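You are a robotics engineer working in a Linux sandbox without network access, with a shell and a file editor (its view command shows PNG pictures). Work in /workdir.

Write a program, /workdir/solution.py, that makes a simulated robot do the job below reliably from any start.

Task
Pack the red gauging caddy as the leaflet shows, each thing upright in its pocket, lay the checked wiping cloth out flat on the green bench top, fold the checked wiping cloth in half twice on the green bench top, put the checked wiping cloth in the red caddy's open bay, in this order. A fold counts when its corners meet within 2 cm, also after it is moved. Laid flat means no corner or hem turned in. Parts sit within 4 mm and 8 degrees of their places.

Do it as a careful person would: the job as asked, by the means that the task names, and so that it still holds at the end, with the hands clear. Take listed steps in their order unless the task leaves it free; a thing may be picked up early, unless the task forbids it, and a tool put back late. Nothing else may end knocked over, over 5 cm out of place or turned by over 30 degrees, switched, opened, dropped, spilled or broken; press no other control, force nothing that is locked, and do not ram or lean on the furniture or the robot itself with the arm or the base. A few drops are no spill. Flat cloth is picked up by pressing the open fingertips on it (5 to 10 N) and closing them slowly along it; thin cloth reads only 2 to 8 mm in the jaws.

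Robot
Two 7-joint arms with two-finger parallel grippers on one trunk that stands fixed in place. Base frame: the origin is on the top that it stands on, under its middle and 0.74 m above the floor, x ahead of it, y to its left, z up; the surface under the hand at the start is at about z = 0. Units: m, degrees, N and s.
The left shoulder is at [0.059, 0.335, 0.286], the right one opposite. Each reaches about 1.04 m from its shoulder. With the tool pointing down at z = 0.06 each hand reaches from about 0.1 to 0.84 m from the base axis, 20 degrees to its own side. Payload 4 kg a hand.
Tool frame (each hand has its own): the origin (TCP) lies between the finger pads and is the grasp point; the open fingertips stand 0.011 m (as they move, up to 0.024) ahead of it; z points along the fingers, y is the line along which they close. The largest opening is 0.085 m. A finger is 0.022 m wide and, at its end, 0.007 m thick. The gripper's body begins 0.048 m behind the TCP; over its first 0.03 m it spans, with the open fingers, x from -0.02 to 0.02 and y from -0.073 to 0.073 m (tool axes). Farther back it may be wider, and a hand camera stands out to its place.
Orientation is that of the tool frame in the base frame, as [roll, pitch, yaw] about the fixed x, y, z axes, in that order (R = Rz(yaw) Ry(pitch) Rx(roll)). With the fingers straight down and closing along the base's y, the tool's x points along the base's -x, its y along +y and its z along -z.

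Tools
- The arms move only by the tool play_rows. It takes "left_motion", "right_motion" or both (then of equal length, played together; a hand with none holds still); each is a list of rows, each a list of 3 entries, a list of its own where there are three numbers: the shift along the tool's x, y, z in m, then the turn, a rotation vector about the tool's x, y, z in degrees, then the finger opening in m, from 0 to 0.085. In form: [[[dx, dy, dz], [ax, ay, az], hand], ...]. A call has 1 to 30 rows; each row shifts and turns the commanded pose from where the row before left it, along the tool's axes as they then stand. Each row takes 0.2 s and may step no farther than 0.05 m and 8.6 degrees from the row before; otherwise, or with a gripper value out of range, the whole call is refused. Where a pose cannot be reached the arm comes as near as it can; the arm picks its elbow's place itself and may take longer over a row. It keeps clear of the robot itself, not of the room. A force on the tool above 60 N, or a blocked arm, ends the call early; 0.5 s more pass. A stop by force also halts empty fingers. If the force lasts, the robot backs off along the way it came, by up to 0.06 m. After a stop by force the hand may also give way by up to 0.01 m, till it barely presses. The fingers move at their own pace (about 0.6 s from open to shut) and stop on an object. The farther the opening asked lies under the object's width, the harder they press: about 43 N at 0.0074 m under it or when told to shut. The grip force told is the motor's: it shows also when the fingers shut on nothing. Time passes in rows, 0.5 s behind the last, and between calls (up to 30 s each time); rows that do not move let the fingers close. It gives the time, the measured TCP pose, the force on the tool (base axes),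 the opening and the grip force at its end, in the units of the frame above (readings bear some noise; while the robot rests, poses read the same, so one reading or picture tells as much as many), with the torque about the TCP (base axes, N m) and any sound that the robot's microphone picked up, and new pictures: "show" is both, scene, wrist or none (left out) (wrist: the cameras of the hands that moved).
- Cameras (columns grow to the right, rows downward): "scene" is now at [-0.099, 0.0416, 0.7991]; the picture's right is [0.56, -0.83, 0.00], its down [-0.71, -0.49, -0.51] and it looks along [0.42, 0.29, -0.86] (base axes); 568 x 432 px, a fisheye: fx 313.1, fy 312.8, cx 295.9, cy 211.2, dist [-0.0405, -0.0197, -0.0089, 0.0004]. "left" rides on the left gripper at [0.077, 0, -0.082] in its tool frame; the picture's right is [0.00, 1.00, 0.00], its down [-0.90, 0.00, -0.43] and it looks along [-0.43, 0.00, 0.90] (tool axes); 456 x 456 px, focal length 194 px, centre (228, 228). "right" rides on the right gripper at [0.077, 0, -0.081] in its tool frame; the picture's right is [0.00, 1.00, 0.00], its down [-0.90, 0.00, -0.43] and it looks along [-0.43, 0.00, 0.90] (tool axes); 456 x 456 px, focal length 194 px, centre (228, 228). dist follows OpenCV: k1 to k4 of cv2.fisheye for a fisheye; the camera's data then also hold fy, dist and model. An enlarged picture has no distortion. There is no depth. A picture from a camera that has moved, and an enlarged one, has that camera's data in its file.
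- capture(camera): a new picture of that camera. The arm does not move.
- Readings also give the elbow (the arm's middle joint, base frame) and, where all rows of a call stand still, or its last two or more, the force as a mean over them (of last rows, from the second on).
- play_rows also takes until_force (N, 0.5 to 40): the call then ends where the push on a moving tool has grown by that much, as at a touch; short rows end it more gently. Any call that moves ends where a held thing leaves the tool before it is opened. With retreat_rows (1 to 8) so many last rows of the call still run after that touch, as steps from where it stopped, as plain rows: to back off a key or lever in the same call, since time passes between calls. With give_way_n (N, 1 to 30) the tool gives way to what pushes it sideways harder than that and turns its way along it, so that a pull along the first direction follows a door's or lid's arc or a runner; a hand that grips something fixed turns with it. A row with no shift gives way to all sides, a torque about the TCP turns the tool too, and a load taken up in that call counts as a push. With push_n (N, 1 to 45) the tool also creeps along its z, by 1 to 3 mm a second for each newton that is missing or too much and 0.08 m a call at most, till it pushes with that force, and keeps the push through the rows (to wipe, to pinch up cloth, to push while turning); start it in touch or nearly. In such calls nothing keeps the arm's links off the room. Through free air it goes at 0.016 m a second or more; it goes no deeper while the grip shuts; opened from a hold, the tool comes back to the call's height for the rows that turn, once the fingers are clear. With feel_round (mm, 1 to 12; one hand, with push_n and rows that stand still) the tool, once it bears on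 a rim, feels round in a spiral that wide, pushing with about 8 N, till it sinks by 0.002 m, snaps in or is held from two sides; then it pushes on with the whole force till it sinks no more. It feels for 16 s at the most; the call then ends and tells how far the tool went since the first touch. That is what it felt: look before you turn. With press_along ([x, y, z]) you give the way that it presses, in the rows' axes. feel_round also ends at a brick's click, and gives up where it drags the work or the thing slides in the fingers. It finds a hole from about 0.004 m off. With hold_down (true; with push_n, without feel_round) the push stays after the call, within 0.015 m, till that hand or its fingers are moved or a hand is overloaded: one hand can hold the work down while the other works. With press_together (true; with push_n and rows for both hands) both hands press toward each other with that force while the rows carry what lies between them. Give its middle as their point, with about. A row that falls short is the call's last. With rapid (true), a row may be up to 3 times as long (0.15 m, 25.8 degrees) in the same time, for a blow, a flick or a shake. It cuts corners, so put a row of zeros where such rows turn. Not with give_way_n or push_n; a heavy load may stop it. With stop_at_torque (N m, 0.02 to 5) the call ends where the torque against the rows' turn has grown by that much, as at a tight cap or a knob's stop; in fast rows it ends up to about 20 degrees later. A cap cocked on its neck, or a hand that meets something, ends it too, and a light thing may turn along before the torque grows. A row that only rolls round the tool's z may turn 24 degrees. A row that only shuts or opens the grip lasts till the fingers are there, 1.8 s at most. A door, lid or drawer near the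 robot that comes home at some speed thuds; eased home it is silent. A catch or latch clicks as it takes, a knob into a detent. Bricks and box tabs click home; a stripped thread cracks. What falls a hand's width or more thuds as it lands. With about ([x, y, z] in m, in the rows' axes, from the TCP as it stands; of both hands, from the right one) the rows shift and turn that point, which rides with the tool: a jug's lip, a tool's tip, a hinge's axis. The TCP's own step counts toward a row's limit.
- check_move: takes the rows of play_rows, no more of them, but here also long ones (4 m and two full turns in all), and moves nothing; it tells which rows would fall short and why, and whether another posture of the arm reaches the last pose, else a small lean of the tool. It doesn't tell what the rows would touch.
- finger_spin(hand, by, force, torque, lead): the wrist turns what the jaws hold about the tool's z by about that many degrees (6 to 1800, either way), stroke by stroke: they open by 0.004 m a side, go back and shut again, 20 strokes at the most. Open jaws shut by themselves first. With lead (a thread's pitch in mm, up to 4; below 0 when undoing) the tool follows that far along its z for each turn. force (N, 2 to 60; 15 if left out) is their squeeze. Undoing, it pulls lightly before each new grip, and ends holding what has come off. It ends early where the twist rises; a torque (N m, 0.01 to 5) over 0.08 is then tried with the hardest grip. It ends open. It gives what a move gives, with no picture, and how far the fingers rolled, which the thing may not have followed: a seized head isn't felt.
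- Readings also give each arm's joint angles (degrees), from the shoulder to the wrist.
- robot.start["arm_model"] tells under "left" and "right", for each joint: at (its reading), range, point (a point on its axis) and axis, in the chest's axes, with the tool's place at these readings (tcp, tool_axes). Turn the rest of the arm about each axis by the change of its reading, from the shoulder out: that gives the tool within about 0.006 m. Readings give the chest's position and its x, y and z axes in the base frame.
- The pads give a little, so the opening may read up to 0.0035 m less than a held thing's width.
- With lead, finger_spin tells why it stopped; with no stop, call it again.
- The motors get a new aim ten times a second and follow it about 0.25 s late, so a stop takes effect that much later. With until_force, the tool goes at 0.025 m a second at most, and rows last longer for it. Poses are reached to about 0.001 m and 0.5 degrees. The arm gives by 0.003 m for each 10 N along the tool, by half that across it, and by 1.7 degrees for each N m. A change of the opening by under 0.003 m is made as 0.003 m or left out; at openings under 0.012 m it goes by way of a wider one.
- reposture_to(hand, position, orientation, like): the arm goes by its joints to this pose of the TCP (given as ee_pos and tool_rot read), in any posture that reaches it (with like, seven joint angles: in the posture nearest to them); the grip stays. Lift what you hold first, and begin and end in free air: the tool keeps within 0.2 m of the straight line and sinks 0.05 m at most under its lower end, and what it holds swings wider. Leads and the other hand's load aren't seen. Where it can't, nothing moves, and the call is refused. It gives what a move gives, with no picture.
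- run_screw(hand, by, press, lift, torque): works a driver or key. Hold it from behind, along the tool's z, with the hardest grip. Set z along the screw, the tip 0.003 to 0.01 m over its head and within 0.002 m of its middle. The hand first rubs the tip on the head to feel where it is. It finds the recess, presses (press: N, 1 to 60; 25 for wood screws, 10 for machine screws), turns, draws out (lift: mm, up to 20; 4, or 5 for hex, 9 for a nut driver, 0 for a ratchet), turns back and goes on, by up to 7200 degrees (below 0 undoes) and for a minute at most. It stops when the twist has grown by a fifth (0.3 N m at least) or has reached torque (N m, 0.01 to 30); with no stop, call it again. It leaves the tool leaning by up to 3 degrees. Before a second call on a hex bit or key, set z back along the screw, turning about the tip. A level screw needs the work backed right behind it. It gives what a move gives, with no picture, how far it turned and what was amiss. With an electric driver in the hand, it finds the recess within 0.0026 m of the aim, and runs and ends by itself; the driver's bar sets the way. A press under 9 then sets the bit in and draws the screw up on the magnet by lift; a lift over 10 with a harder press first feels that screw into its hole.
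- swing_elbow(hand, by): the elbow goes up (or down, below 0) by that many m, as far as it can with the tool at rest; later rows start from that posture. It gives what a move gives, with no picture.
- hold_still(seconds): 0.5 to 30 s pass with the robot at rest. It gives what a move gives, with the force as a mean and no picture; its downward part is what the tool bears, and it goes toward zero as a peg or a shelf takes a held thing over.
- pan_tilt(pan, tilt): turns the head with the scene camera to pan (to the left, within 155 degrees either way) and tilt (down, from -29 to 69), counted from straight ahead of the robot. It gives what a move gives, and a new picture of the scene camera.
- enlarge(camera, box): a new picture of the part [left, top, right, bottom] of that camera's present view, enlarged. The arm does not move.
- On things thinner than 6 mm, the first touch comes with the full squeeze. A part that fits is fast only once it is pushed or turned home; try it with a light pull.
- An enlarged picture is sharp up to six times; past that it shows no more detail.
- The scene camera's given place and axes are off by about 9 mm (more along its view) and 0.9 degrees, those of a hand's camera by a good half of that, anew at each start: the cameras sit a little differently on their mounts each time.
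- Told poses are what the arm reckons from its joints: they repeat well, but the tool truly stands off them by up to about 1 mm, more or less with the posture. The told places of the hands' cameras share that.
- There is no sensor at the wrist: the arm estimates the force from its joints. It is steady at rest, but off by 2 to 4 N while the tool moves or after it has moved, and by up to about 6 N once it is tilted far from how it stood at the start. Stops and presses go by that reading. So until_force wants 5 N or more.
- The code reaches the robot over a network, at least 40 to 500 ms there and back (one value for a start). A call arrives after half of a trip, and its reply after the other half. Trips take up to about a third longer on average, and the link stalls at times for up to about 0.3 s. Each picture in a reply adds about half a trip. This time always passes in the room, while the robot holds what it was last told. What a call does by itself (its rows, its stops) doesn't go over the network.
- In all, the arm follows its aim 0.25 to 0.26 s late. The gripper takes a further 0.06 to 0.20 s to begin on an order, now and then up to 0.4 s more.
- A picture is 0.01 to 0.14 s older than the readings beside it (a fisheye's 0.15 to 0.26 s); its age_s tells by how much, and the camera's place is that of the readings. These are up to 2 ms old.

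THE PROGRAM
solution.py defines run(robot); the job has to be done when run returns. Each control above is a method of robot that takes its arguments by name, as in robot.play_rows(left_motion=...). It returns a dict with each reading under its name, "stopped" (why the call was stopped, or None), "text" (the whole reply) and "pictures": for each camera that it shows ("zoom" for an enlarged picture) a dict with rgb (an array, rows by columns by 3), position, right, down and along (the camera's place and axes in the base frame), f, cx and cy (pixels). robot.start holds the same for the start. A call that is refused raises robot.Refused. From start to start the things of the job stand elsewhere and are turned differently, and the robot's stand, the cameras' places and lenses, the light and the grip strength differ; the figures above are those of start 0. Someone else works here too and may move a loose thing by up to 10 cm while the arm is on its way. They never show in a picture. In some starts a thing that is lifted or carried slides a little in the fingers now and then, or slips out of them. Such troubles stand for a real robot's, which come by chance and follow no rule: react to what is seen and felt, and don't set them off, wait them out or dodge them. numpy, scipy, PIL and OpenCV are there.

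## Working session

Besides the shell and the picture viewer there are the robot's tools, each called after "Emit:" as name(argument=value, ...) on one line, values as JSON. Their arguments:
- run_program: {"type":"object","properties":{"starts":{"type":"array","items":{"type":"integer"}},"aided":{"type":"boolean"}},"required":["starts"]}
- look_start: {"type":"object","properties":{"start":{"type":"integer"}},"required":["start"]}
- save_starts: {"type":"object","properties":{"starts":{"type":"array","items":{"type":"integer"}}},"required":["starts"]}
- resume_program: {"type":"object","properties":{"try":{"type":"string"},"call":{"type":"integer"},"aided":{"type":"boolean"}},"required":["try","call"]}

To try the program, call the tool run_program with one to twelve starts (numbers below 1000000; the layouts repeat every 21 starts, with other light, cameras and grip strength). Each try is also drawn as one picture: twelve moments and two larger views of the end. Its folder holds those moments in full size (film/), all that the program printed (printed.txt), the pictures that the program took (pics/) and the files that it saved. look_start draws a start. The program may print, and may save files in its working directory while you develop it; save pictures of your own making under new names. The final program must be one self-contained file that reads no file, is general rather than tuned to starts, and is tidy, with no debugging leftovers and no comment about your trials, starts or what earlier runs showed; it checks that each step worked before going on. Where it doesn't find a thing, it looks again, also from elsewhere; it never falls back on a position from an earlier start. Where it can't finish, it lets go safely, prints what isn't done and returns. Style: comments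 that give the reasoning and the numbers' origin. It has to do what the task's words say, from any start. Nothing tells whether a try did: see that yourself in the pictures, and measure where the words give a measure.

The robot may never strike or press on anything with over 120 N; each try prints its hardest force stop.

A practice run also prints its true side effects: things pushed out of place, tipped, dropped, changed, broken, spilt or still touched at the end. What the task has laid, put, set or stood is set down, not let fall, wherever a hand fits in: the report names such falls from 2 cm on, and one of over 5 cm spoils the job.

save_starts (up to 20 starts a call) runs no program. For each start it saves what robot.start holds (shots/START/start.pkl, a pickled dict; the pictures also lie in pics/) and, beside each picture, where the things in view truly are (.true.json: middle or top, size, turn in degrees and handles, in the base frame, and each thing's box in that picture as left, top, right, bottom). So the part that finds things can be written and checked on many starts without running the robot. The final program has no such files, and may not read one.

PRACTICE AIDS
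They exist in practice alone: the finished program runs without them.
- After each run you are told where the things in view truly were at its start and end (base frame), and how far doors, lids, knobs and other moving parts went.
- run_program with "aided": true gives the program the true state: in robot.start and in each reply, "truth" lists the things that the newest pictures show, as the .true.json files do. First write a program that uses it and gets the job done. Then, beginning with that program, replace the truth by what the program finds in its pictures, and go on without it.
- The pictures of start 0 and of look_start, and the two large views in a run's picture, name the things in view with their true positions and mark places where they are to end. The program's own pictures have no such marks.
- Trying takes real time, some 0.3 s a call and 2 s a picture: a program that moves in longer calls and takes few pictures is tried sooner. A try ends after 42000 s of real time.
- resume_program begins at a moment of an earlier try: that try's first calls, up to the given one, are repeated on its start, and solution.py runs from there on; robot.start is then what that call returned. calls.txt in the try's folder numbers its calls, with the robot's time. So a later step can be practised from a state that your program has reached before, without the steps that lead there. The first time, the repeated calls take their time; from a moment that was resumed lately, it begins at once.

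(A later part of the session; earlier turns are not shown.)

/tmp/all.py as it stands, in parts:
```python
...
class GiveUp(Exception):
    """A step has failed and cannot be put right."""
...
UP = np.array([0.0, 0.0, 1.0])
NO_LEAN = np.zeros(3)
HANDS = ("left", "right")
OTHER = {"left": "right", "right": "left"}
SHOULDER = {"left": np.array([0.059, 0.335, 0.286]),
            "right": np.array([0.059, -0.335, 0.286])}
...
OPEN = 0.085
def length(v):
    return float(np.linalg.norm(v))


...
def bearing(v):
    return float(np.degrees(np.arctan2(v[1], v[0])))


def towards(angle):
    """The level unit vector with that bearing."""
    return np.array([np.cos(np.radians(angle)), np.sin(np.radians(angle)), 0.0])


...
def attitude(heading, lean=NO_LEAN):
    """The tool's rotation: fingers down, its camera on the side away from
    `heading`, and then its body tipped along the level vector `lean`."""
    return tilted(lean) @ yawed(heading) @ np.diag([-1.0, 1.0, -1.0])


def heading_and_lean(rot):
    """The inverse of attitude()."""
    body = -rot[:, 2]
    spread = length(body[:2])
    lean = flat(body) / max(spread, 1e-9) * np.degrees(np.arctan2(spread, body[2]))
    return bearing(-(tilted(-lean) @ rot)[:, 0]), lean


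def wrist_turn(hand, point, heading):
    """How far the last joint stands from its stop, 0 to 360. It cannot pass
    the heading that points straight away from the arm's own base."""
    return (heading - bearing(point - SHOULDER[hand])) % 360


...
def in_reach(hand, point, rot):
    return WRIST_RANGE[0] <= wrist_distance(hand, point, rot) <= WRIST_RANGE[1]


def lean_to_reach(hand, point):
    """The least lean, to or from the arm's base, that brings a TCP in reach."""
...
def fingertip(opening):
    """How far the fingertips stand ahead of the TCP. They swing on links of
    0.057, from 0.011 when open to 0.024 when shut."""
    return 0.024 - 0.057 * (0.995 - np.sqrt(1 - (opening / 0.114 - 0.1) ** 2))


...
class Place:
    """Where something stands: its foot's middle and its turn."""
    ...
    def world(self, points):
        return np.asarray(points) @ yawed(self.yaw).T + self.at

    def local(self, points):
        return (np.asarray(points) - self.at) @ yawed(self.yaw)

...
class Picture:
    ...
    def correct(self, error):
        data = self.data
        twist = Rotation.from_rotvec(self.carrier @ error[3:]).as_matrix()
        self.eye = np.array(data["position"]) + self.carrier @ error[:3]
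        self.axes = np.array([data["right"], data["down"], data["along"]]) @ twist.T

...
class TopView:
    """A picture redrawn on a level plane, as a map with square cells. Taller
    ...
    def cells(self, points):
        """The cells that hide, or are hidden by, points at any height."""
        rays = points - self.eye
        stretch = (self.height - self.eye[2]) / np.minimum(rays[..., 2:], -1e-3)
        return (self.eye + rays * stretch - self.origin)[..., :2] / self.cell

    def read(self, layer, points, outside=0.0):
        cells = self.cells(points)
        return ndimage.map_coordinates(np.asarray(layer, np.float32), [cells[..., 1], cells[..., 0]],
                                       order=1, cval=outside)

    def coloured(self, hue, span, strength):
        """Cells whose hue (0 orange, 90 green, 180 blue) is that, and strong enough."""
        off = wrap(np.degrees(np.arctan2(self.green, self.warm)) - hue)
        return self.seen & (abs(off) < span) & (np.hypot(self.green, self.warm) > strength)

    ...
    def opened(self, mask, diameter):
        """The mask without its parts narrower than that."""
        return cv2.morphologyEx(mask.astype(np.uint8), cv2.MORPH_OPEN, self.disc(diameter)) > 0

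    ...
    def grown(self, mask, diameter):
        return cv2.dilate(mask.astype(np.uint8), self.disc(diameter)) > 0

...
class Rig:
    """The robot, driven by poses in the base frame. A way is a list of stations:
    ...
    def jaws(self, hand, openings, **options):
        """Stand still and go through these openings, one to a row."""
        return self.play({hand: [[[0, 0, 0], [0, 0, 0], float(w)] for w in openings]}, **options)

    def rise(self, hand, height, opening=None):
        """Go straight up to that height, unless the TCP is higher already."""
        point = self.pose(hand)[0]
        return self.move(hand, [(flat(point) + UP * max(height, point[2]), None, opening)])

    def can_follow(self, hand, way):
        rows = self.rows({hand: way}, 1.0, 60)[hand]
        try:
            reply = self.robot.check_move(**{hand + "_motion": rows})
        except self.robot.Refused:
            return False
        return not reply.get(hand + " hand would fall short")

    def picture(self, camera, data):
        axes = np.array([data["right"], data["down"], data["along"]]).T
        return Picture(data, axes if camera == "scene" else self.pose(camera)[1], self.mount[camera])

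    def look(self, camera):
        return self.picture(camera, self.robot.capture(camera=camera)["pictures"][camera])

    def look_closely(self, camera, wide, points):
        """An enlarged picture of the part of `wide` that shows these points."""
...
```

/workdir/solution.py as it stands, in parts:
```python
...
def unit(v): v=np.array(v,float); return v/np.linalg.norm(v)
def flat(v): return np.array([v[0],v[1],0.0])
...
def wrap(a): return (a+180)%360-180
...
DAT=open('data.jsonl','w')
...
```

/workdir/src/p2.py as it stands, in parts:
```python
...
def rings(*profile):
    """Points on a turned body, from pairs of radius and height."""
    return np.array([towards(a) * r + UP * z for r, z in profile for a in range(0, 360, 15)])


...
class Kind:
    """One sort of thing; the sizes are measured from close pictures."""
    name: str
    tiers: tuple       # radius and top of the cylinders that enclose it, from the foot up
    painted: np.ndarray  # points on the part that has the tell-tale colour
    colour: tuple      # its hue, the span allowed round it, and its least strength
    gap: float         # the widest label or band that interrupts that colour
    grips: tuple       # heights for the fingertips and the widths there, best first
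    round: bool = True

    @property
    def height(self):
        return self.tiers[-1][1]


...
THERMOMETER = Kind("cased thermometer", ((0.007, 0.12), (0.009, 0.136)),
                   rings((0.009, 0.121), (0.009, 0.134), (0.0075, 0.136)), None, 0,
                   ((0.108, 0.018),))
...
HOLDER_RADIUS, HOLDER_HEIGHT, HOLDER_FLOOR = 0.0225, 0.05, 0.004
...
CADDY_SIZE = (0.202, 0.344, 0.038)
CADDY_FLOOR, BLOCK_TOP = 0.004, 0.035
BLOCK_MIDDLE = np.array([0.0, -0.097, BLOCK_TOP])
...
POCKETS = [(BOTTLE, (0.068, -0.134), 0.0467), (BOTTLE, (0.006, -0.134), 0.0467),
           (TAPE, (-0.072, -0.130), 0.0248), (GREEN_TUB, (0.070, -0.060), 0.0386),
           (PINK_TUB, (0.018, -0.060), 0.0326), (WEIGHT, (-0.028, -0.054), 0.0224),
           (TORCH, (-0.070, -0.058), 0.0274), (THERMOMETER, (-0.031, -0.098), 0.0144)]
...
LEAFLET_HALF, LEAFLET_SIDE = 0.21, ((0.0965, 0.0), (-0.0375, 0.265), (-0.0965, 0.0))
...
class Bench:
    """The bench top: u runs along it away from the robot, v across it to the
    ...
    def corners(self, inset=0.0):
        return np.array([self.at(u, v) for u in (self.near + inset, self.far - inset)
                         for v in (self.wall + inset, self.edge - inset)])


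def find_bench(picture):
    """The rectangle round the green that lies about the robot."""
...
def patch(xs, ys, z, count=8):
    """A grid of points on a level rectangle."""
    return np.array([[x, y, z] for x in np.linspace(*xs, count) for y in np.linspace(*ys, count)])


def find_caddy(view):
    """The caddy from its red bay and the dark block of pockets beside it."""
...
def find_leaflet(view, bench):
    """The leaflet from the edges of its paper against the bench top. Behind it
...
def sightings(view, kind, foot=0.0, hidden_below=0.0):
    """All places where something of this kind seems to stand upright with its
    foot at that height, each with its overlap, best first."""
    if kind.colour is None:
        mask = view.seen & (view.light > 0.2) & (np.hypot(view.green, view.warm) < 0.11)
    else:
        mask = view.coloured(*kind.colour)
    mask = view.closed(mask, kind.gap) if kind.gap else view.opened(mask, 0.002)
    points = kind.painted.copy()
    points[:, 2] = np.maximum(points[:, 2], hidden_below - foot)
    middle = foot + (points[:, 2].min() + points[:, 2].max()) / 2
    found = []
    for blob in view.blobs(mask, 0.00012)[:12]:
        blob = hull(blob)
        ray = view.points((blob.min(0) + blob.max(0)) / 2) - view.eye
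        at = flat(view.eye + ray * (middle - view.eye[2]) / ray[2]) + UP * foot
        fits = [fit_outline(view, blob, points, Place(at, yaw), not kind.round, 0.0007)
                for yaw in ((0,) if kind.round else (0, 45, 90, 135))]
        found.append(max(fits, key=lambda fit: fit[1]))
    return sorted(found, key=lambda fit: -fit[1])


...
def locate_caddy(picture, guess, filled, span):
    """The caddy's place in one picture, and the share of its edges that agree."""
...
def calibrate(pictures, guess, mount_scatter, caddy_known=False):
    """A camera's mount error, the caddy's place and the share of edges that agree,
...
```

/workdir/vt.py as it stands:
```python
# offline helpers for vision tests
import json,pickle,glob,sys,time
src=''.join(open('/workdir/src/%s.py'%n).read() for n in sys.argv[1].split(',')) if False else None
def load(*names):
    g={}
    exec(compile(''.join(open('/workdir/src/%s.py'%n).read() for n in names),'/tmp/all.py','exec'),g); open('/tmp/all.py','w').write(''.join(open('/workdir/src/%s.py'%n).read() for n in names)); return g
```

```bash
cd /workdir/src; cat > p3.py <<'E'


# ---------------------------------------------------------------- what stands where

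# The hand's camera and the middle of its free view, in the tool's axes: the palm
# hides what lies more than 36 degrees from the tool's z.
CAMERA_AT, CAMERA_AIM = np.array([0.077, 0.0, -0.082]), unit([-0.25, 0.0, 1.0])
# The head's pole: its foot and its bracket, as seen from the hands' cameras.
POLE_FOOT, POLE_BRACKET = (0.05, 0.05), (0.078, 0.028, 0.135)


def hand_balls(opening):
    """Balls (x, y, z, radius) in the tool's axes that outline the hand."""
    tip, inner = fingertip(opening), opening / 2
    knuckle = 0.03 + 0.365 * opening
    balls = [(0, 0, -0.07, 0.024), (0, 0, -0.105, 0.04), (0.05, 0, -0.11, 0.025), (0.085, 0, -0.092, 0.03)]
    balls += [(0, 0, -back, 0.048) for back in (0.14, 0.18, 0.22, 0.265, 0.31)]
    for side in (-1, 1):
        for back, thick in ((0, 0.008), (0.012, 0.014), (0.024, 0.014), (0.036, 0.016)):
            balls += [(x, side * y, tip - back, 0) for x in (-0.011, 0, 0.011) for y in (inner, inner + thick)]
        for back in (0.05, 0.065, 0.08):
            balls += [(x, side * knuckle, tip - back, 0.012) for x in (-0.004, 0.004)]
            balls += [(x, side * knuckle / 2, tip - back - 0.005, 0.012) for x in (-0.008, 0.008)]
    return np.array(balls)


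def outside(*gaps):
    """The distance to a box-like body, from the gaps to it along its axes."""
    gaps = np.array(gaps)
    return np.linalg.norm(np.maximum(gaps, 0), axis=0) + np.minimum(gaps.max(0), 0)


def cylinder_gap(points, at, radius, top):
    return outside(np.linalg.norm((points - at)[..., :2], axis=-1) - radius, points[..., 2] - at[2] - top)


def box_gap(points, place, half_x, half_y, top):
    x, y, z = np.moveaxis(place.local(points), -1, 0)
    return outside(abs(x) - half_x, abs(y) - half_y, z - top)


@dataclass(eq=False)
class Thing:
    kind: Kind
    place: Place
    packed: bool = False

    def gap(self, points):
        if not self.kind.round:
            return box_gap(points, self.place, *self.kind.painted.max(0))
        return np.min([cylinder_gap(points, self.place.at, *tier) for tier in self.kind.tiers], 0)


class Room:
    """What the robot has found so far, and how near a hand would come to it."""

    def __init__(self, bench, caddy, leaflet):
        self.bench, self.caddy, self.leaflet = bench, caddy, leaflet
        self.holder = None
        self.things = []

    def leaflet_gap(self, points):
        x, y, z = np.moveaxis(self.leaflet.local(points), -1, 0)
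        (front, _), (ridge, top), (back, _) = LEAFLET_SIDE
        normal = unit([top, front - ridge])
        side = np.max([(y - front) * normal[0] + z * normal[1], back - y, z - top], 0)
        return outside(abs(x) - LEAFLET_HALF, side)

    def gaps(self, points, but=None, caddy=True):
        """Each point's distance to the nearest thing other than `but`."""
        origin = Place(np.zeros(3))
        gaps = [points[..., 2], points @ self.bench.v - self.bench.wall, self.leaflet_gap(points),
                cylinder_gap(points, origin.at, *POLE_FOOT), box_gap(points, origin, *POLE_BRACKET),
                cylinder_gap(points, np.array([-0.02, 0.0, 0.0]), 0.03, 0.8)]
        gaps += [cylinder_gap(points, flat(SHOULDER[hand]), 0.052, 0.35) for hand in HANDS]
        gaps += [thing.gap(points) for thing in self.things if thing is not but]
        if caddy:
            gaps.append(box_gap(points, self.caddy, CADDY_SIZE[0] / 2, CADDY_SIZE[1] / 2, CADDY_SIZE[2]))
        if self.holder is not None:
            gaps.append(cylinder_gap(points, self.holder, HOLDER_RADIUS, HOLDER_HEIGHT))
        return np.min(gaps, 0)

    def clearance(self, points, rots, balls, **options):
        """The least gap of these balls, for each of the tool's poses."""
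        middles = np.asarray(points)[:, None] + balls[:, :3] @ np.swapaxes(rots, 1, 2)
        return (self.gaps(middles, **options) - balls[:, 3]).min(1)

    def route(self, hand, start, goal, balls, but=None):
        """A way from one pose to another: up, round the arm's base in an arc, and
        down. The arc is as low as a clearance of 0.02 allows."""
        (point, rot), (end, end_rot) = start, goal
        (heading, lean), (end_heading, end_lean) = heading_and_lean(rot), heading_and_lean(end_rot)
        first, last = flat(point - SHOULDER[hand]), flat(end - SHOULDER[hand])
        turns = wrist_turn(hand, point, heading), wrist_turn(hand, end, end_heading)
        count = 1 + int(max(length(last - first) / 0.03, abs(turns[1] - turns[0]) / 20))
        for height in np.arange(min(point[2], end[2]), 0.7, 0.02):
            arc = []
            for share in np.linspace(0, 1, count + 1):
                angle = bearing(first) + wrap(bearing(last) - bearing(first)) * share
                at = flat(SHOULDER[hand]) + towards(angle) * np.interp(share, (0, 1), (length(first), length(last)))
                arc.append((at + UP * max(height, np.interp(share, (0, 1), (point[2], end[2]))),
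                            attitude(angle + np.interp(share, (0, 1), turns), lean + (end_lean - lean) * share)))
            gaps = self.clearance(*map(np.array, zip(*arc)), balls, but=but)
            ends = self.clearance([point, end], np.array([rot, end_rot]), balls, but=but)
            if gaps.min() >= min(0.02, ends.min() - 0.002):
                break
        return [(at, turned, None) for at, turned in arc[:-1:2] + [arc[-1], goal]]


class Worker:
    """The robot in its room: travelling, parking and finding the rigid things."""

    def __init__(self, rig):
        self.rig = rig
        self.room = None

    def travel(self, hand, point, rot, opening=None):
        """Take the empty hand to a pose, clear of everything."""
        opening = self.rig.asked[hand] if opening is None else opening
        way = self.room.route(hand, self.rig.pose(hand), (point, rot), hand_balls(opening))
        self.rig.move(hand, [(at, turned, opening) for at, turned, _ in way])
        return length(self.rig.pose(hand)[0] - point) < 0.012

    def parking(self, hand):
        """Out of the other arm's way and out of the scene camera's view of the things."""
        yaw = self.room.bench.yaw
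        angle, radius, height = (yaw + 15, 0.45, 0.36) if hand == "left" else (yaw - 8, 0.24, 0.52)
        return flat(SHOULDER[hand]) + towards(angle) * radius + UP * height, attitude(angle + 180)

    def park(self, hand):
        point, rot = self.parking(hand)
        if length(self.rig.pose(hand)[0] - point) > 0.02:
            self.travel(hand, point, rot)

    def viewpoint(self, hand, target, distance, turn=180):
        """The pose from which the hand's camera sees a point, that far off."""
        heading, lean = bearing(target - SHOULDER[hand]) + turn, NO_LEAN
        for _ in range(4):
            rot = attitude(heading, lean)
            point = target - rot @ (CAMERA_AT + CAMERA_AIM * distance)
            if in_reach(hand, point, rot):
                break
            lean = lean_to_reach(hand, point) * 1.1
        return point, rot

    def find_furniture(self, wide):
        """The bench, the caddy and the leaflet in a picture of the scene camera."""
        bench = find_bench(wide)
        if bench is None:
            return None
        view = TopView(wide, bench.corners().mean(0), 0.8, 0.0025)
        caddy, leaflet = find_caddy(view), find_leaflet(view, bench)
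        return Room(bench, caddy, leaflet) if caddy and leaflet else None

    def get_bearings(self):
        """Clear the view, find the furniture, and calibrate all three cameras."""
        rig = self.rig
        bench = find_bench(rig.picture("scene", rig.last["pictures"]["scene"]))
        if bench is None:
            bench = find_bench(self.turn_head(20))
        if bench is None:
            raise GiveUp("the green bench top was not found")
        # Nothing else is known yet, so the hands pass well above the leaflet's 0.265.
        self.room = Room(bench, None, None)
        for hand in HANDS:
            rig.rise(hand, 0.34)
            rig.move(hand, [(*self.parking(hand), OPEN)])
        for pan in (20, 45, 0, 70):
            wide = self.turn_head(pan)
            self.room = self.find_furniture(wide)
            if self.room:
                break
        else:
            raise GiveUp("the caddy or the leaflet was not found")
        block_corners = self.room.caddy.world(BLOCK_MIDDLE + patch((-0.13, 0.13), (-0.11, 0.11), 0, 2))
        close = rig.look_closely("scene", wide, block_corners)
        for hand in ("right", "left"):
            self.park(OTHER[hand])
            self.calibrate_hand(hand)
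        # Scatter of the scene camera's mount, as the robot's data sheet gives it.
        rig.mount["scene"], _, _ = calibrate([close], self.room.caddy, [0.006, 0.006] + [0.012] * 4, True)
        wide.correct(rig.mount["scene"])
        better = self.find_furniture(wide)
        if better:
            self.room.bench, self.room.leaflet = better.bench, better.leaflet

    def turn_head(self, pan):
        self.rig.last = self.rig.robot.pan_tilt(pan=pan, tilt=69)
        return self.rig.look("scene")

    def calibrate_hand(self, hand):
        """Two near views from opposite sides fix the camera's offset; a farther
        one parts its shift from its tilt."""
        rig, room = self.rig, self.room
        for extra in (0, 30):
            pictures = []
            for turn, distance in ((255, 0.245), (165, 0.34), (75, 0.245)):
                middle = room.caddy.world(BLOCK_MIDDLE)
                self.travel(hand, *self.viewpoint(hand, middle, distance, turn + extra), OPEN)
                around = room.caddy.world(BLOCK_MIDDLE + patch((-0.11, 0.11), (-0.085, 0.085), 0, 2))
                pictures.append(rig.look_closely(hand, rig.look(hand), around))
            error, caddy, agreeing = calibrate(pictures, room.caddy, [0.004, 0.004, 0.008, 0.008, 0.008, 0.008])
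            if agreeing > 0.6:
                # The scene camera saw the leaflet with much the same error as the caddy.
                room.leaflet = room.leaflet.moved((caddy.at - room.caddy.at)[:2])
                rig.mount[hand], room.caddy = error, caddy
                return
        raise GiveUp("the caddy's pockets were not found")

    def spot(self, view, kind, least=0.72):
        """Where things of this kind stand on the bench in this view, best first."""
        room, places = self.room, []
        for place, share in sightings(view, kind, HOLDER_FLOOR if kind is THERMOMETER else 0.0):
            free = min(room.leaflet_gap(place.at + UP * 0.02),
                       box_gap(place.at, room.caddy, CADDY_SIZE[0] / 2, CADDY_SIZE[1] / 2, 1.0))
            if kind is THERMOMETER:
                # Other things are white too; only this one rises from a black holder.
                rim = place.world(rings((0.017, HOLDER_HEIGHT)))
                share *= (view.read(view.light, rim) < -0.5).mean() > 0.4
            if share > least and free > 0:
                places.append(place)
        return places

    def note(self, kind, places):
        """Update the loose things of a kind from places where they were seen."""
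        room = self.room
        wanted = sum(sort is kind for sort, _, _ in POCKETS)
        known = [thing for thing in room.things if thing.kind is kind]
        loose = [thing for thing in known if not thing.packed]
        places = places[:wanted - len(known) + len(loose)]
        while places:
            pairs = [(length(thing.place.at - place.at), i, j) for i, thing in enumerate(loose)
                     for j, place in enumerate(places)]
            if pairs and (min(pairs)[0] < 0.025 or len(known) == wanted):
                _, i, j = min(pairs)
                loose.pop(i).place = places.pop(j)
            else:
                known.append(Thing(kind, places.pop()))
                room.things.append(known[-1])
        if kind is THERMOMETER and known and not known[0].packed:
            room.holder = flat(known[0].place.at)

    def missing(self):
        kinds = [kind for kind, _, _ in POCKETS]
        for thing in self.room.things:
            kinds.remove(thing.kind)
        return kinds

    def survey(self):
        """Find all loose things afresh: by the scene camera, patch by patch from
        the caddy's near side on, and what it misses by the hands' cameras."""
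        rig, room, bench = self.rig, self.room, self.room.bench
        for hand in HANDS:
            self.park(hand)
        room.things = [thing for thing in room.things if thing.packed]
        middle = room.caddy.at @ bench.u
        patches = [bench.at(middle + du, np.interp(share, (0, 1), (bench.wall, bench.edge)))
                   for du in (-0.25, 0.1, -0.55, 0.45) for share in (0.7, 0.3)]
        wide = rig.look("scene")
        for centre in patches:
            if self.missing():
                close = rig.look_closely("scene", wide, centre + patch((-0.17, 0.17), (-0.17, 0.17), 0.04, 2))
                view = TopView(close, centre, 0.32, 0.001)
                for kind in dict.fromkeys(self.missing()):
                    self.note(kind, self.spot(view, kind))
        for centre, hand in itertools.product(patches[:4], HANDS):
            if self.missing() and length(flat(centre - SHOULDER[hand])) > 0.25:
                self.park(OTHER[hand])
                self.travel(hand, *self.viewpoint(hand, centre, 0.42), OPEN)
                view = TopView(rig.look(hand), centre, 0.35, 0.001)
                for kind in dict.fromkeys(self.missing()):
                    self.note(kind, self.spot(view, kind, 0.62))


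# ---------------------------------------------------------------- packing

CARRY_HEIGHT = 0.11  # of a carried thing's foot: over all but the thermometer
SQUEEZE = 0.008      # asked under a thing's width: the jaws' full 43 N


@dataclass
class Grip:
    """How a thing is taken and put in. The tool leans the same way at both ends,
    about its closing line, so the pads stay upright and so does the thing."""
    hand: str
    tip: float      # height of the fingertips over the thing's foot
    width: float
    slack: float    # room on each side of the thing on the way down
    tilt: float
    taking: float = 0.0
    putting: float = 0.0
    merit: float = 0.0

    @property
    def opening(self):
        return self.width + 2 * self.slack

    def pose(self, foot, heading):
        """The thing's axis crosses the pads' middle line 0.01 from their tips."""
        rot = attitude(heading, towards(heading) * self.tilt)
        height = self.tip - 0.01 * rot[2, 2] + 0.011 * abs(rot[2, 0])
        return foot + UP * height + rot[:, 2] * (0.01 - fingertip(self.width)), rot

    def approach(self, thing, heading):
        """The TCP's places for the last look, just over the thing, and at the grip."""
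        point, rot = self.pose(thing.place.at, heading)
        over = point + UP * (thing.kind.height + 0.01 - self.tip)
        back = (max(0.125, thing.kind.height + 0.045) - self.tip) / rot[2, 2]
        return [point + rot[:, 2] * back, over, point], rot

    def loaded_balls(self, kind):
        """The hand's balls with those of the thing that it holds."""
        point, rot = self.pose(np.zeros(3), 0)
        radius = kind.tiers[0][0]
        load = np.vstack([rings((radius, z))[::3] for z in np.linspace(0, kind.height, 4)])
        return np.vstack([hand_balls(self.width), np.column_stack([(load - point) @ rot, np.zeros(len(load))])])


class Packer(Worker):
    """Puts the things into their pockets, in the leaflet's order."""

    def seat(self, step):
        """Where the foot of that step's thing belongs."""
        return self.room.caddy.world(flat(POCKETS[step][1]) + UP * CADDY_FLOOR)

    def rate(self, grip, headings, stations, balls, **options):
        """The clearance at each heading, or -1 where the arm cannot follow."""
        ways = [stations(heading) for heading in headings]
        rots = np.array([rot for _, rot in ways])
        gaps = np.min([self.room.clearance(points, rots, balls, **options)
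                       for points in zip(*[points for points, _ in ways])], 0)
        fine = [all(in_reach(grip.hand, point, rot) and 30 < wrist_turn(grip.hand, point, heading) < 330
                    for point in points) for (points, rot), heading in zip(ways, headings)]
        return np.where(fine, gaps, -1.0)

    def grips(self, thing, step):
        """The ways to move a thing to its pocket, best first. Clearance counts up
        to 0.012; beyond that an upright hand and short moves decide."""
        kind, seat, found = thing.kind, self.seat(step), []
        all_round = np.arange(0.0, 360.0, 15.0)
        takes = all_round if kind.round else thing.place.yaw + np.array([90, 270])
        puts = all_round if kind.round else self.room.caddy.yaw + np.array([90, 270])
        for hand, (rank, (tip, width)), tilt in itertools.product(HANDS, enumerate(kind.grips), (0, 15, -15, 28, -28)):
            grip = Grip(hand, tip, width, 0.004, tilt)

            def lowering(heading):
                point, rot = grip.pose(seat, heading)
                return [point + UP * CARRY_HEIGHT, point], rot

            # The fingertips end just over the block by design, so it is left out.
            put = self.rate(grip, puts, lowering, hand_balls(grip.opening), but=thing, caddy=False)
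            for slack in (0.007, 0.004) if put.max() > 0 else ():
                grip = Grip(hand, tip, width, slack, tilt)
                take = self.rate(grip, takes, lambda heading: grip.approach(thing, heading),
                                 hand_balls(grip.opening), but=thing)
                turns = [np.array([wrist_turn(hand, at, heading) for heading in headings])
                         for at, headings in ((thing.place.at, takes), (seat, puts))]
                gaps = np.minimum(take[:, None], put[None])
                parked = length(self.rig.pose(hand)[0] - self.parking(hand)[0]) < 0.02
                merit = (np.minimum(gaps, 0.012) + slack / 2 - 0.002 * rank - 0.0001 * abs(tilt) - 0.002 * parked
                         - 0.00001 * (abs(turns[0][:, None] - turns[1][None]) + abs(turns[0][:, None] - 180)))
                merit[gaps < 0.001] = -1
                for _ in range(2):
                    i, j = np.unravel_index(merit.argmax(), merit.shape)
                    if merit[i, j] > -1:
                        found.append(Grip(hand, tip, width, slack, tilt, takes[i], puts[j], merit[i, j]))
                    merit[abs(wrap(takes - takes[i])) < 50] = -1
        return sorted(found, key=lambda grip: -grip.merit)

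    def carrying(self, thing, grip, step, start):
        """The way from the lifted thing's pose to over its pocket."""
        point, rot = grip.pose(flat(self.seat(step)) + UP * CARRY_HEIGHT, grip.putting)
        return self.room.route(grip.hand, start, (point, rot), grip.loaded_balls(thing.kind), but=thing)

    def plan(self, step):
        """The thing and the grip for a step, as far as the robot confirms its reach."""
        options = [(thing, grip) for thing in self.room.things
                   if thing.kind is POCKETS[step][0] and not thing.packed for grip in self.grips(thing, step)]
        options.sort(key=lambda option: -option[1].merit)
        for hand in dict.fromkeys(grip.hand for _, grip in options):
            self.park(OTHER[hand])
            for thing, grip in [option for option in options if option[1].hand == hand][:10]:
                points, rot = grip.approach(thing, grip.taking)
                lifted = points[-1] + UP * CARRY_HEIGHT
                way = self.room.route(hand, self.rig.pose(hand), (points[0], rot), hand_balls(OPEN))[::2]
                way += [(point, rot, None) for point in points]
                way += self.carrying(thing, grip, step, (lifted, rot))[::2]
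                if self.rig.can_follow(hand, way + [(*grip.pose(self.seat(step), grip.putting), None)]):
                    return thing, grip
        return None, None

    def confirm(self, thing, grip):
        """Look down from the hand: update the things around, and measure this one."""
        rig, room = self.rig, self.room
        wide = rig.look(grip.hand)
        view = TopView(wide, thing.place.at, 0.22, 0.001)
        for kind in dict.fromkeys(other.kind for other in room.things if not other.packed):
            self.note(kind, self.spot(view, kind, 0.8))
        close = rig.look_closely(grip.hand, wide, thing.place.world(rings((0.04, 0), (0.03, thing.kind.height))))
        middle = view.points(view.cells(thing.place.at + UP * thing.kind.height * 0.7))
        for place in self.spot(TopView(close, middle, 0.11, 0.0004), thing.kind, 0.68):
            if length(place.at - thing.place.at) < 0.02:
                thing.place = place
                return True
        return False

    def holds(self, grip):
        """The pads give by up to 0.0035; empty jaws would close by the whole squeeze."""
        return -0.005 < self.rig.width(grip.hand) - grip.width < 0.003

    def take(self, thing, grip):
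        rig, hand = self.rig, grip.hand
        if not thing.kind.round:
            grip.taking += wrap(2 * (thing.place.yaw + 90 - grip.taking)) / 2
        (_, over, point), rot = grip.approach(thing, grip.taking)
        rig.move(hand, [(over + UP * 0.01, rot, grip.opening), (over, rot, None), (over, rot, None)])
        blocked = rig.move(hand, [(point, rot, None)], step=0.02, until_force=6.0)
        if not blocked or rig.pose(hand)[0][2] < point[2] + 0.004:
            rig.jaws(hand, [grip.width + 0.003, grip.width - SQUEEZE, grip.width - SQUEEZE])
            if self.holds(grip):
                rig.move(hand, [(point + UP * 0.03, rot, None), (point + UP * CARRY_HEIGHT, rot, None)], step=0.025)
                return True
            rig.jaws(hand, [grip.opening] * 2)
        rig.move(hand, [(over + UP * 0.03, rot, None)])
        return False

    def follow_caddy(self, hand, step):
        """See from the hand whether the caddy still stands where it did."""
        rig, room = self.rig, self.room
        around = room.caddy.world(BLOCK_MIDDLE + patch((-0.1, 0.1), (-0.08, 0.08), 0, 2))
        close = rig.look_closely(hand, rig.look(hand), around)
        caddy, agreeing = locate_caddy(close, room.caddy, step, 0.015)
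        if agreeing > 0.25:
            moved = length(caddy.world(BLOCK_MIDDLE) - room.caddy.world(BLOCK_MIDDLE))
            if moved > 0.002:
                self.move_caddy(caddy)
        return agreeing > 0.25

    def move_caddy(self, caddy):
        room = self.room
        for thing in room.things:
            if thing.packed:
                thing.place = Place(caddy.world(room.caddy.local(thing.place.at)), caddy.yaw)
        room.caddy = caddy

    def put_in(self, grip, step):
        """Lower the thing until it bears. The pockets have under 0.0005 of play, so
        where it lands on the rim the hand feels for the hole."""
        rig, hand = self.rig, grip.hand
        point, rot = grip.pose(self.seat(step), grip.putting)
        depth = BLOCK_TOP - CADDY_FLOOR
        rig.move(hand, [(point + UP * (depth + 0.02), rot, None)], step=0.025)
        rig.move(hand, [(point - UP * 0.004, rot, None)], step=0.02, until_force=6.0)
        for spiral in (4, 8):
            if rig.pose(hand)[0][2] - point[2] > 0.004 and self.holds(grip):
                rig.jaws(hand, [rig.asked[hand]] * 3, push_n=12, feel_round=spiral,
                         press_along=(rot.T @ -UP).tolist())
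        return rig.pose(hand)[0][2] - point[2] < depth / 2

    def let_go(self, grip, kind):
        rig, hand = self.rig, grip.hand
        rig.jaws(hand, [grip.width + 0.008] * 3)
        point, rot = rig.pose(hand)
        clear = point + UP * (kind.height - grip.tip + 0.015)
        rig.move(hand, [(clear, rot, None), (clear + UP * 0.05, rot, None)], step=0.025)

    def is_seated(self, hand, step):
        """Whether the step's thing shows at its pocket's place, sunk to the floor."""
        rig, kind, seat = self.rig, POCKETS[step][0], self.seat(step)
        rig.jaws(hand, [OPEN])
        close = rig.look_closely(hand, rig.look(hand), seat + rings((0.04, 0.03), (0.03, kind.height)))
        view = TopView(close, seat, 0.13, 0.0005, BLOCK_TOP)
        return any(share > 0.6 and length(place.at - seat) < 0.004
                   for place, share in sightings(view, kind, CADDY_FLOOR, BLOCK_TOP))

    def pack_step(self, step):
        rig, room, kind = self.rig, self.room, POCKETS[step][0]
        for _ in range(8):
            thing, grip = self.plan(step)
            if thing is None:
                self.survey()
                continue
            (lookout, _, _), rot = grip.approach(thing, grip.taking)
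            self.travel(grip.hand, lookout, rot, OPEN)
            planned = thing.place.at
            if not self.confirm(thing, grip):
                self.survey()
                continue
            gap = self.rate(grip, [grip.taking], lambda heading: grip.approach(thing, heading),
                            hand_balls(grip.opening), but=thing)[0]
            if length(thing.place.at - planned) > 0.015 or gap < 0.001 or not self.take(thing, grip):
                continue
            rig.move(grip.hand, self.carrying(thing, grip, step, rig.pose(grip.hand)), step=0.04)
            if not self.holds(grip):
                raise GiveUp("the %s slipped" % kind.name)
            self.follow_caddy(grip.hand, step)
            if not self.put_in(grip, step):
                raise GiveUp("the %s did not go in" % kind.name)
            self.let_go(grip, kind)
            thing.place, thing.packed = Place(self.seat(step), room.caddy.yaw), True
            self.is_seated(grip.hand, step)
            return
        raise GiveUp("the %s could not be picked up" % kind.name)

    def pack(self):
        self.survey()
        for step in range(len(POCKETS)):
            self.pack_step(step)
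E
cd ..; cat > dev.py <<'E'


# ======== development hooks (never in the final file)
import json, time, os, functools, traceback
np.set_printoptions(precision=1, suppress=True, linewidth=220)
LOG = open('log.txt', 'w'); DAT = open('data.jsonl', 'w'); T0 = time.time(); DEV = {'truth': {}, 'n': 0, 'depth': 0}
BM = np.array([[1, 1, 0], [-1, 1, 0], [0, 0, 2 ** .5]]) / 2 ** .5
def log(*a): print('%5.1f' % DEV.get('t', 0), *a, file=LOG, flush=True)
def mm(x): return ','.join('%.1f' % (k * 1000) for k in x)
def show(x):
    if isinstance(x, Thing): return '<%s %s>' % (x.kind.name, mm(x.place.at))
    if isinstance(x, Kind): return x.name
    if isinstance(x, Place): return '(%s y%.1f)' % (mm(x.at), x.yaw)
    if isinstance(x, Grip): return 'G(%s tip%.0f sl%.0f tilt%d %d>%d m%.1f)' % (x.hand, x.tip * 1000, x.slack * 1000, x.tilt, x.taking, x.putting, x.merit * 1000)
    if isinstance(x, np.ndarray): return mm(x) if x.ndim == 1 and len(x) < 7 else '[..]'
    if isinstance(x, (tuple, list)): return '[' + ' '.join(show(k) for k in x[:6]) + ']'
    if isinstance(x, (float, np.floating)): return '%.4g' % x
    if isinstance(x, (bool, np.bool_, int, str, np.integer)) or x is None: return str(x)
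    return '_'
def trace(owner, *names):
    for name in names:
        def wrapf(f, name=name):
            @functools.wraps(f)
            def g(*a, **k):
                before = ' '.join(s for s in map(show, a) if s != '_'); r = f(*a, **k); log(name, before, '->', show(r)); return r
            return g
        if owner is None: globals()[name] = wrapf(globals()[name])
        else: setattr(owner, name, wrapf(getattr(owner, name)))
def ticket(n, tag):
    for i in range(100):
        try: os.mkdir('/tmp/ticket_%s_%d' % (tag, i)); return i % n
        except FileExistsError: pass
class Spy:
    def __init__(s, robot): s.r = robot; s.start = robot.start; s.Refused = robot.Refused; s.last = robot.start; s.seen(robot.start)
    def seen(s, r):
        for t in r.get('truth') or []:
            if 'centre' in t and 'cloth' not in t['name']:
                old = DEV['truth'].setdefault(t['name'], []); c = np.array(t['centre'])
                if len(old) < (2 if 'bottle' in t['name'] else 1) and all(length(o['centre'] - c) > .03 for o in old): old.append(t); continue
                i = min(range(len(old)), key=lambda i: length(old[i]['centre'] - c))
                if length(old[i]['centre'] - c) > .0025 or abs(old[i]['tilt'] - t['tilt']) > 2 or t['name'] in ('gauging caddy', 'leaflet') and length(old[i]['centre'] - c) > .0012:
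                    log('   TRUE', t['name'], mm(old[i]['centre']), '>', mm(c), 'tilt', t['tilt'], 'yaw', t['yaw'], 'foot', t['foot_top_z'][0]); old[i] = t
            elif 'cloth' in t['name']: DEV['cloth'] = t
    def __getattr__(s, name):
        def call(**k):
            r = getattr(s.r, name)(**k); DEV['n'] += 1
            if name == 'check_move':
                bad = [x for key, x in r.items() if 'short' in key]
                if bad: log('   check', str(bad)[:200])
                return r
            if 't' in r: DEV['t'] = r['t']
            if 'left_ee_pos' in r: s.last = r
            s.seen(r)
            if name == 'play_rows' and (r['stopped'] or 'feel_round' in k or 'until_force' in k and DEV.get('verbose')):
                h = 'left' if 'left_motion' in k else 'right'
                log('   #%d' % DEV['n'], h, 'feel' if 'feel_round' in k else '', mm(r[h + '_ee_pos']), 'w %.1f' % (r[h + '_grip_width'] * 1000), 'F', np.array(r[h + '_ft_force']), str(r['stopped'])[:150])
            for cam, p in (r.get('pictures') or {}).items():
                c = k.get('camera', cam); f = 'p%03d_%s%s.png' % (DEV['n'], c, 'Z' if cam == 'zoom' else '')
                cv2.imwrite(f, p['rgb'][:, :, ::-1])
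                print(json.dumps(dict(file=f, camera=c, t=DEV.get('t'), tag=DEV.get('tag'), mount=DEV['rig'].mount[c].tolist() if 'rig' in DEV else None, rot=s.last.get(c + '_tool_rot'), pos=s.last.get(c + '_ee_pos'), width=s.last.get(c + '_grip_width'), truth=r.get('truth'),
                                      cam={a: np.array(x).tolist() for a, x in p.items() if a != 'rgb'}), default=lambda x: np.array(x).tolist()), file=DAT, flush=True)
            return r
        return call
_move = Rig.move
def move(self, hand, way, *a, **k):
    r = _move(self, hand, way, *a, **k); e = self.pose(hand)[0] - way[-1][0]
    if not r and length(e) > .008 and 'push_n' not in k: log('   SHORT', hand, mm(e), self.last[hand + '_joint angles'])
    return r
Rig.move = move
def truth_err(thing):
    T = DEV['truth'].get(thing.kind.name, [])
    return min((flat(thing.place.at - t['centre']) for t in T), key=length)[:2] if T else []
E
cat > x1.py <<'E'
trace(None, 'calibrate', 'locate_caddy'); trace(Packer, 'plan', 'take', 'put_in', 'is_seated', 'missing' ) if False else trace(Packer, 'plan', 'take', 'put_in', 'is_seated')
_c = Packer.confirm
def confirm(self, thing, grip):
    e = truth_err(thing); r = _c(self, thing, grip); log('confirm', r, 'err before', mm(e), 'after', mm(truth_err(thing))); return r
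Packer.confirm = confirm
_s = Worker.survey
def survey(self):
    _s(self); log('survey', [(t.kind.name[-6:], mm(truth_err(t))) for t in self.room.things if not t.packed], 'missing', [k.name for k in self.missing()], show(self.room.leaflet))
Worker.survey = survey
_p = Packer.put_in
def put_in(self, grip, step):
    log('  held w %.1f' % (self.rig.width(grip.hand) * 1000), 'aim', mm(grip.pose(self.seat(step), grip.putting)[0])); return _p(self, grip, step)
Packer.put_in = put_in
def run(robot):
    DEV['verbose'] = True
    rig = DEV['rig'] = Rig(Spy(robot)); w = Packer(rig)
    try:
        w.get_bearings(); w.pack(); w.park('left'); w.park('right'); rig.look('scene'); log('DONE')
    except GiveUp as e: log('GIVEUP', e)
    except Exception: log(traceback.format_exc())
    log('real', time.time() - T0)
E
cat > mk2.py <<'E'
# mk2.py [exp.py] -> solution.py = src/p*.py (+ dev.py + exp)
import sys,glob
s=''.join(open(f).read() for f in sorted(glob.glob('/workdir/src/p*.py')))
if len(sys.argv)>1: s+=open('/workdir/dev.py').read()+''.join(open(f).read() for f in sys.argv[1:])
open('/workdir/solution.py','w').write(s); compile(s,'solution.py','exec')
E
python - <<'E'
s=open('/workdir/src/p2.py').read()
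s=s.replace("        mask = view.coloured(*kind.colour)\n","        # The caddy's red blurs into other hues at its edges.\n        mask = view.coloured(*kind.colour) & ~view.grown(view.opened(view.coloured(-32, 12, 0.4), 0.002), 0.004)\n")
open('/workdir/src/p2.py','w').write(s)
E
python mk2.py x1.py
cat > t5.py <<'E'
from vt import *
globals().update(load('p0','p1','p2','p3')); np.set_printoptions(precision=1,suppress=True,linewidth=200)
K={k.name:k for k,_,_ in POCKETS}; seen=set()
for d in sorted(glob.glob('shots/*'),key=lambda d:int(d[6:])):
    if int(d[6:])%21 in seen: continue
    seen.add(int(d[6:])%21)
    S=pickle.load(open(d+'/start.pkl','rb')); T=json.load(open(d+'/pics/000_scene.true.json'))['things']
    class R: start=dict(S)
    rig=Rig(R); w=Packer(rig); lf=[t for t in T if t['name']=='leaflet'][0]
    w.room=Room(Bench(45,-.24,1.24,-.42,.28),Place(np.array([.269,.375,0]),45),Place(flat(lf['centre']),lf['yaw']+180)); w.room.holder=np.array([.117,-.018,0])
    w.room.things=[Thing(K[t['name']],Place(flat(t['centre'])+UP*t['foot_top_z'][0],t['yaw'])) for t in T if t['name'] in K]
    rig.last['right_ee_pos']=w.parking('right')[0]; out=[]; t0=time.time()
    for step in range(8):
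        O=sorted([(t,g) for t in w.room.things if t.kind is POCKETS[step][0] and not t.packed for g in w.grips(t,step)],key=lambda o:-o[1].merit)
        if not O: out.append('NONE'); [w.room.things.remove(t) for t in w.room.things if t.kind is POCKETS[step][0] and not t.packed]; continue
        t,g=O[0]; P,rot=g.approach(t,g.taking); way=w.carrying(t,g,step,(P[-1]+UP*.11,rot))
        out.append('%s%d/%d/%.0f z%.0f'%(g.hand[0],g.tilt,g.tip*1000,g.merit*1000,100*(max(p[2] for p,_,_ in way)-P[-1][2]))); t.place=Place(w.seat(step),45); t.packed=True
        rig.last[g.hand+'_ee_pos']=way[-1][0]; rig.last[OTHER[g.hand]+'_ee_pos']=w.parking(OTHER[g.hand])[0]
    print(d[6:],' | '.join(out),round(time.time()-t0,1))
E
python t5.py
```

```text
0 l0/42/15 z13 | l0/42/15 z11 | r-15/38/8 z29 | l0/36/13 z19 | l-15/37/13 z11 | l-28/48/12 z11 | l-15/70/14 z11 | l0/108/15 z11 2.4
1 l0/42/15 z11 | l0/42/15 z11 | l-28/38/8 z11 | l0/36/15 z13 | r-28/37/9 z37 | r15/48/14 z11 | r0/70/15 z11 | r15/108/13 z11 2.4
2 l0/42/15 z11 | l-28/42/12 z11 | l0/38/8 z11 | l-15/36/14 z13 | l0/37/15 z13 | l-15/48/13 z11 | r0/70/13 z11 | r15/108/13 z11 2.4
4 l0/42/15 z11 | l-15/42/14 z11 | r-15/38/8 z27 | l0/36/13 z17 | l0/37/15 z13 | l-15/48/14 z11 | l-28/70/12 z11 | l0/108/15 z11 2.4
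5 l-28/42/12 z11 | l-28/42/11 z11 | l0/38/8 z11 | l-28/36/12 z13 | l0/37/15 z13 | l-15/48/14 z11 | l-15/70/14 z11 | l0/108/15 z11 2.3
6 l0/42/15 z11 | l0/42/15 z11 | l0/38/8 z11 | l0/36/15 z29 | l-15/37/13 z11 | l-15/48/14 z11 | l-15/70/14 z11 | l0/108/15 z11 2.3
7 l0/42/15 z11 | l0/42/15 z15 | l-15/38/8 z11 | l-28/36/11 z11 | l0/37/15 z17 | l-15/48/14 z11 | r0/70/13 z11 | r15/108/13 z11 2.3
8 l0/42/15 z23 | l-15/42/14 z11 | r-15/38/7 z13 | l-28/36/10 z13 | l0/37/15 z13 | l-15/48/14 z11 | l-15/70/14 z11 | l0/108/15 z11 2.3
9 l0/42/15 z11 | r15/42/12 z23 | r0/38/9 z13 | l0/36/13 z13 | l0/37/15 z13 | l-15/48/14 z13 | l-15/70/14 z11 | l0/108/15 z11 2.3
10 l0/42/15 z15 | l0/42/15 z29 | l0/38/8 z17 | l0/36/15 z17 | r-28/37/9 z37 | r15/48/14 z11 | r0/70/15 z11 | r15/108/13 z11 2.4
11 l0/42/15 z11 | l28/42/12 z55 | l0/38/9 z11 | l-28/36/12 z13 | l0/37/15 z11 | l-15/48/14 z11 | l-15/70/14 z11 | l0/108/15 z11 2.3
12 l0/42/15 z11 | l0/42/15 z29 | r-15/38/8 z11 | l0/36/13 z21 | r28/37/8 z29 | r15/48/14 z11 | r0/70/15 z11 | r15/108/13 z11 2.2
13 l0/42/15 z17 | l-15/42/14 z11 | r0/38/6 z13 | l0/36/13 z13 | l-28/37/12 z13 | l-15/48/14 z11 | l-15/70/14 z11 | l0/108/15 z11 2.2
14 l-15/42/14 z11 | r-15/42/9 z11 | r-15/38/10 z27 | l0/36/13 z13 | l-28/37/12 z11 | l-15/48/14 z11 | l-15/70/14 z11 | l0/108/15 z11 2.2
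15 l0/42/15 z21 | l-28/52/10 z11 | r15/38/7 z11 | l-15/36/12 z13 | l0/37/15 z17 | l-15/48/14 z11 | l-15/70/14 z11 | l0/108/15 z11 2.3
16 l0/42/15 z11 | l-28/42/12 z55 | r28/38/1 z11 | l-15/36/11 z13 | l0/37/15 z13 | l-15/48/14 z11 | l-15/70/14 z11 | l0/108/15 z11 2.4
17 l0/42/15 z11 | l0/42/15 z11 | l0/38/9 z13 | l-28/36/12 z13 | l0/37/15 z11 | l-28/48/12 z11 | l-15/70/14 z15 | l0/108/15 z11 2.3
19 l0/42/15 z23 | l0/42/15 z11 | r-15/38/8 z11 | l-15/36/12 z13 | l0/37/15 z17 | l-15/48/12 z11 | l-28/70/12 z11 | l0/108/15 z11 2.2
20 l0/42/15 z19 | l0/42/15 z11 | l0/38/9 z11 | l-15/36/14 z13 | l0/37/15 z13 | l-28/48/12 z11 | l-15/70/14 z11 | l0/108/15 z11 2.2
24 l0/42/15 z29 | l0/42/15 z11 | r0/38/7 z25 | r28/36/10 z29 | l-15/37/11 z11 | l-28/48/12 z11 | r0/70/13 z11 | r15/108/13 z11 2.2
39 l0/42/15 z29 | l-15/42/13 z13 | r15/38/8 z13 | l0/36/13 z13 | l0/37/15 z17 | r-15/60/9 z23 | r0/70/15 z11 | r15/108/13 z11 2.4
```

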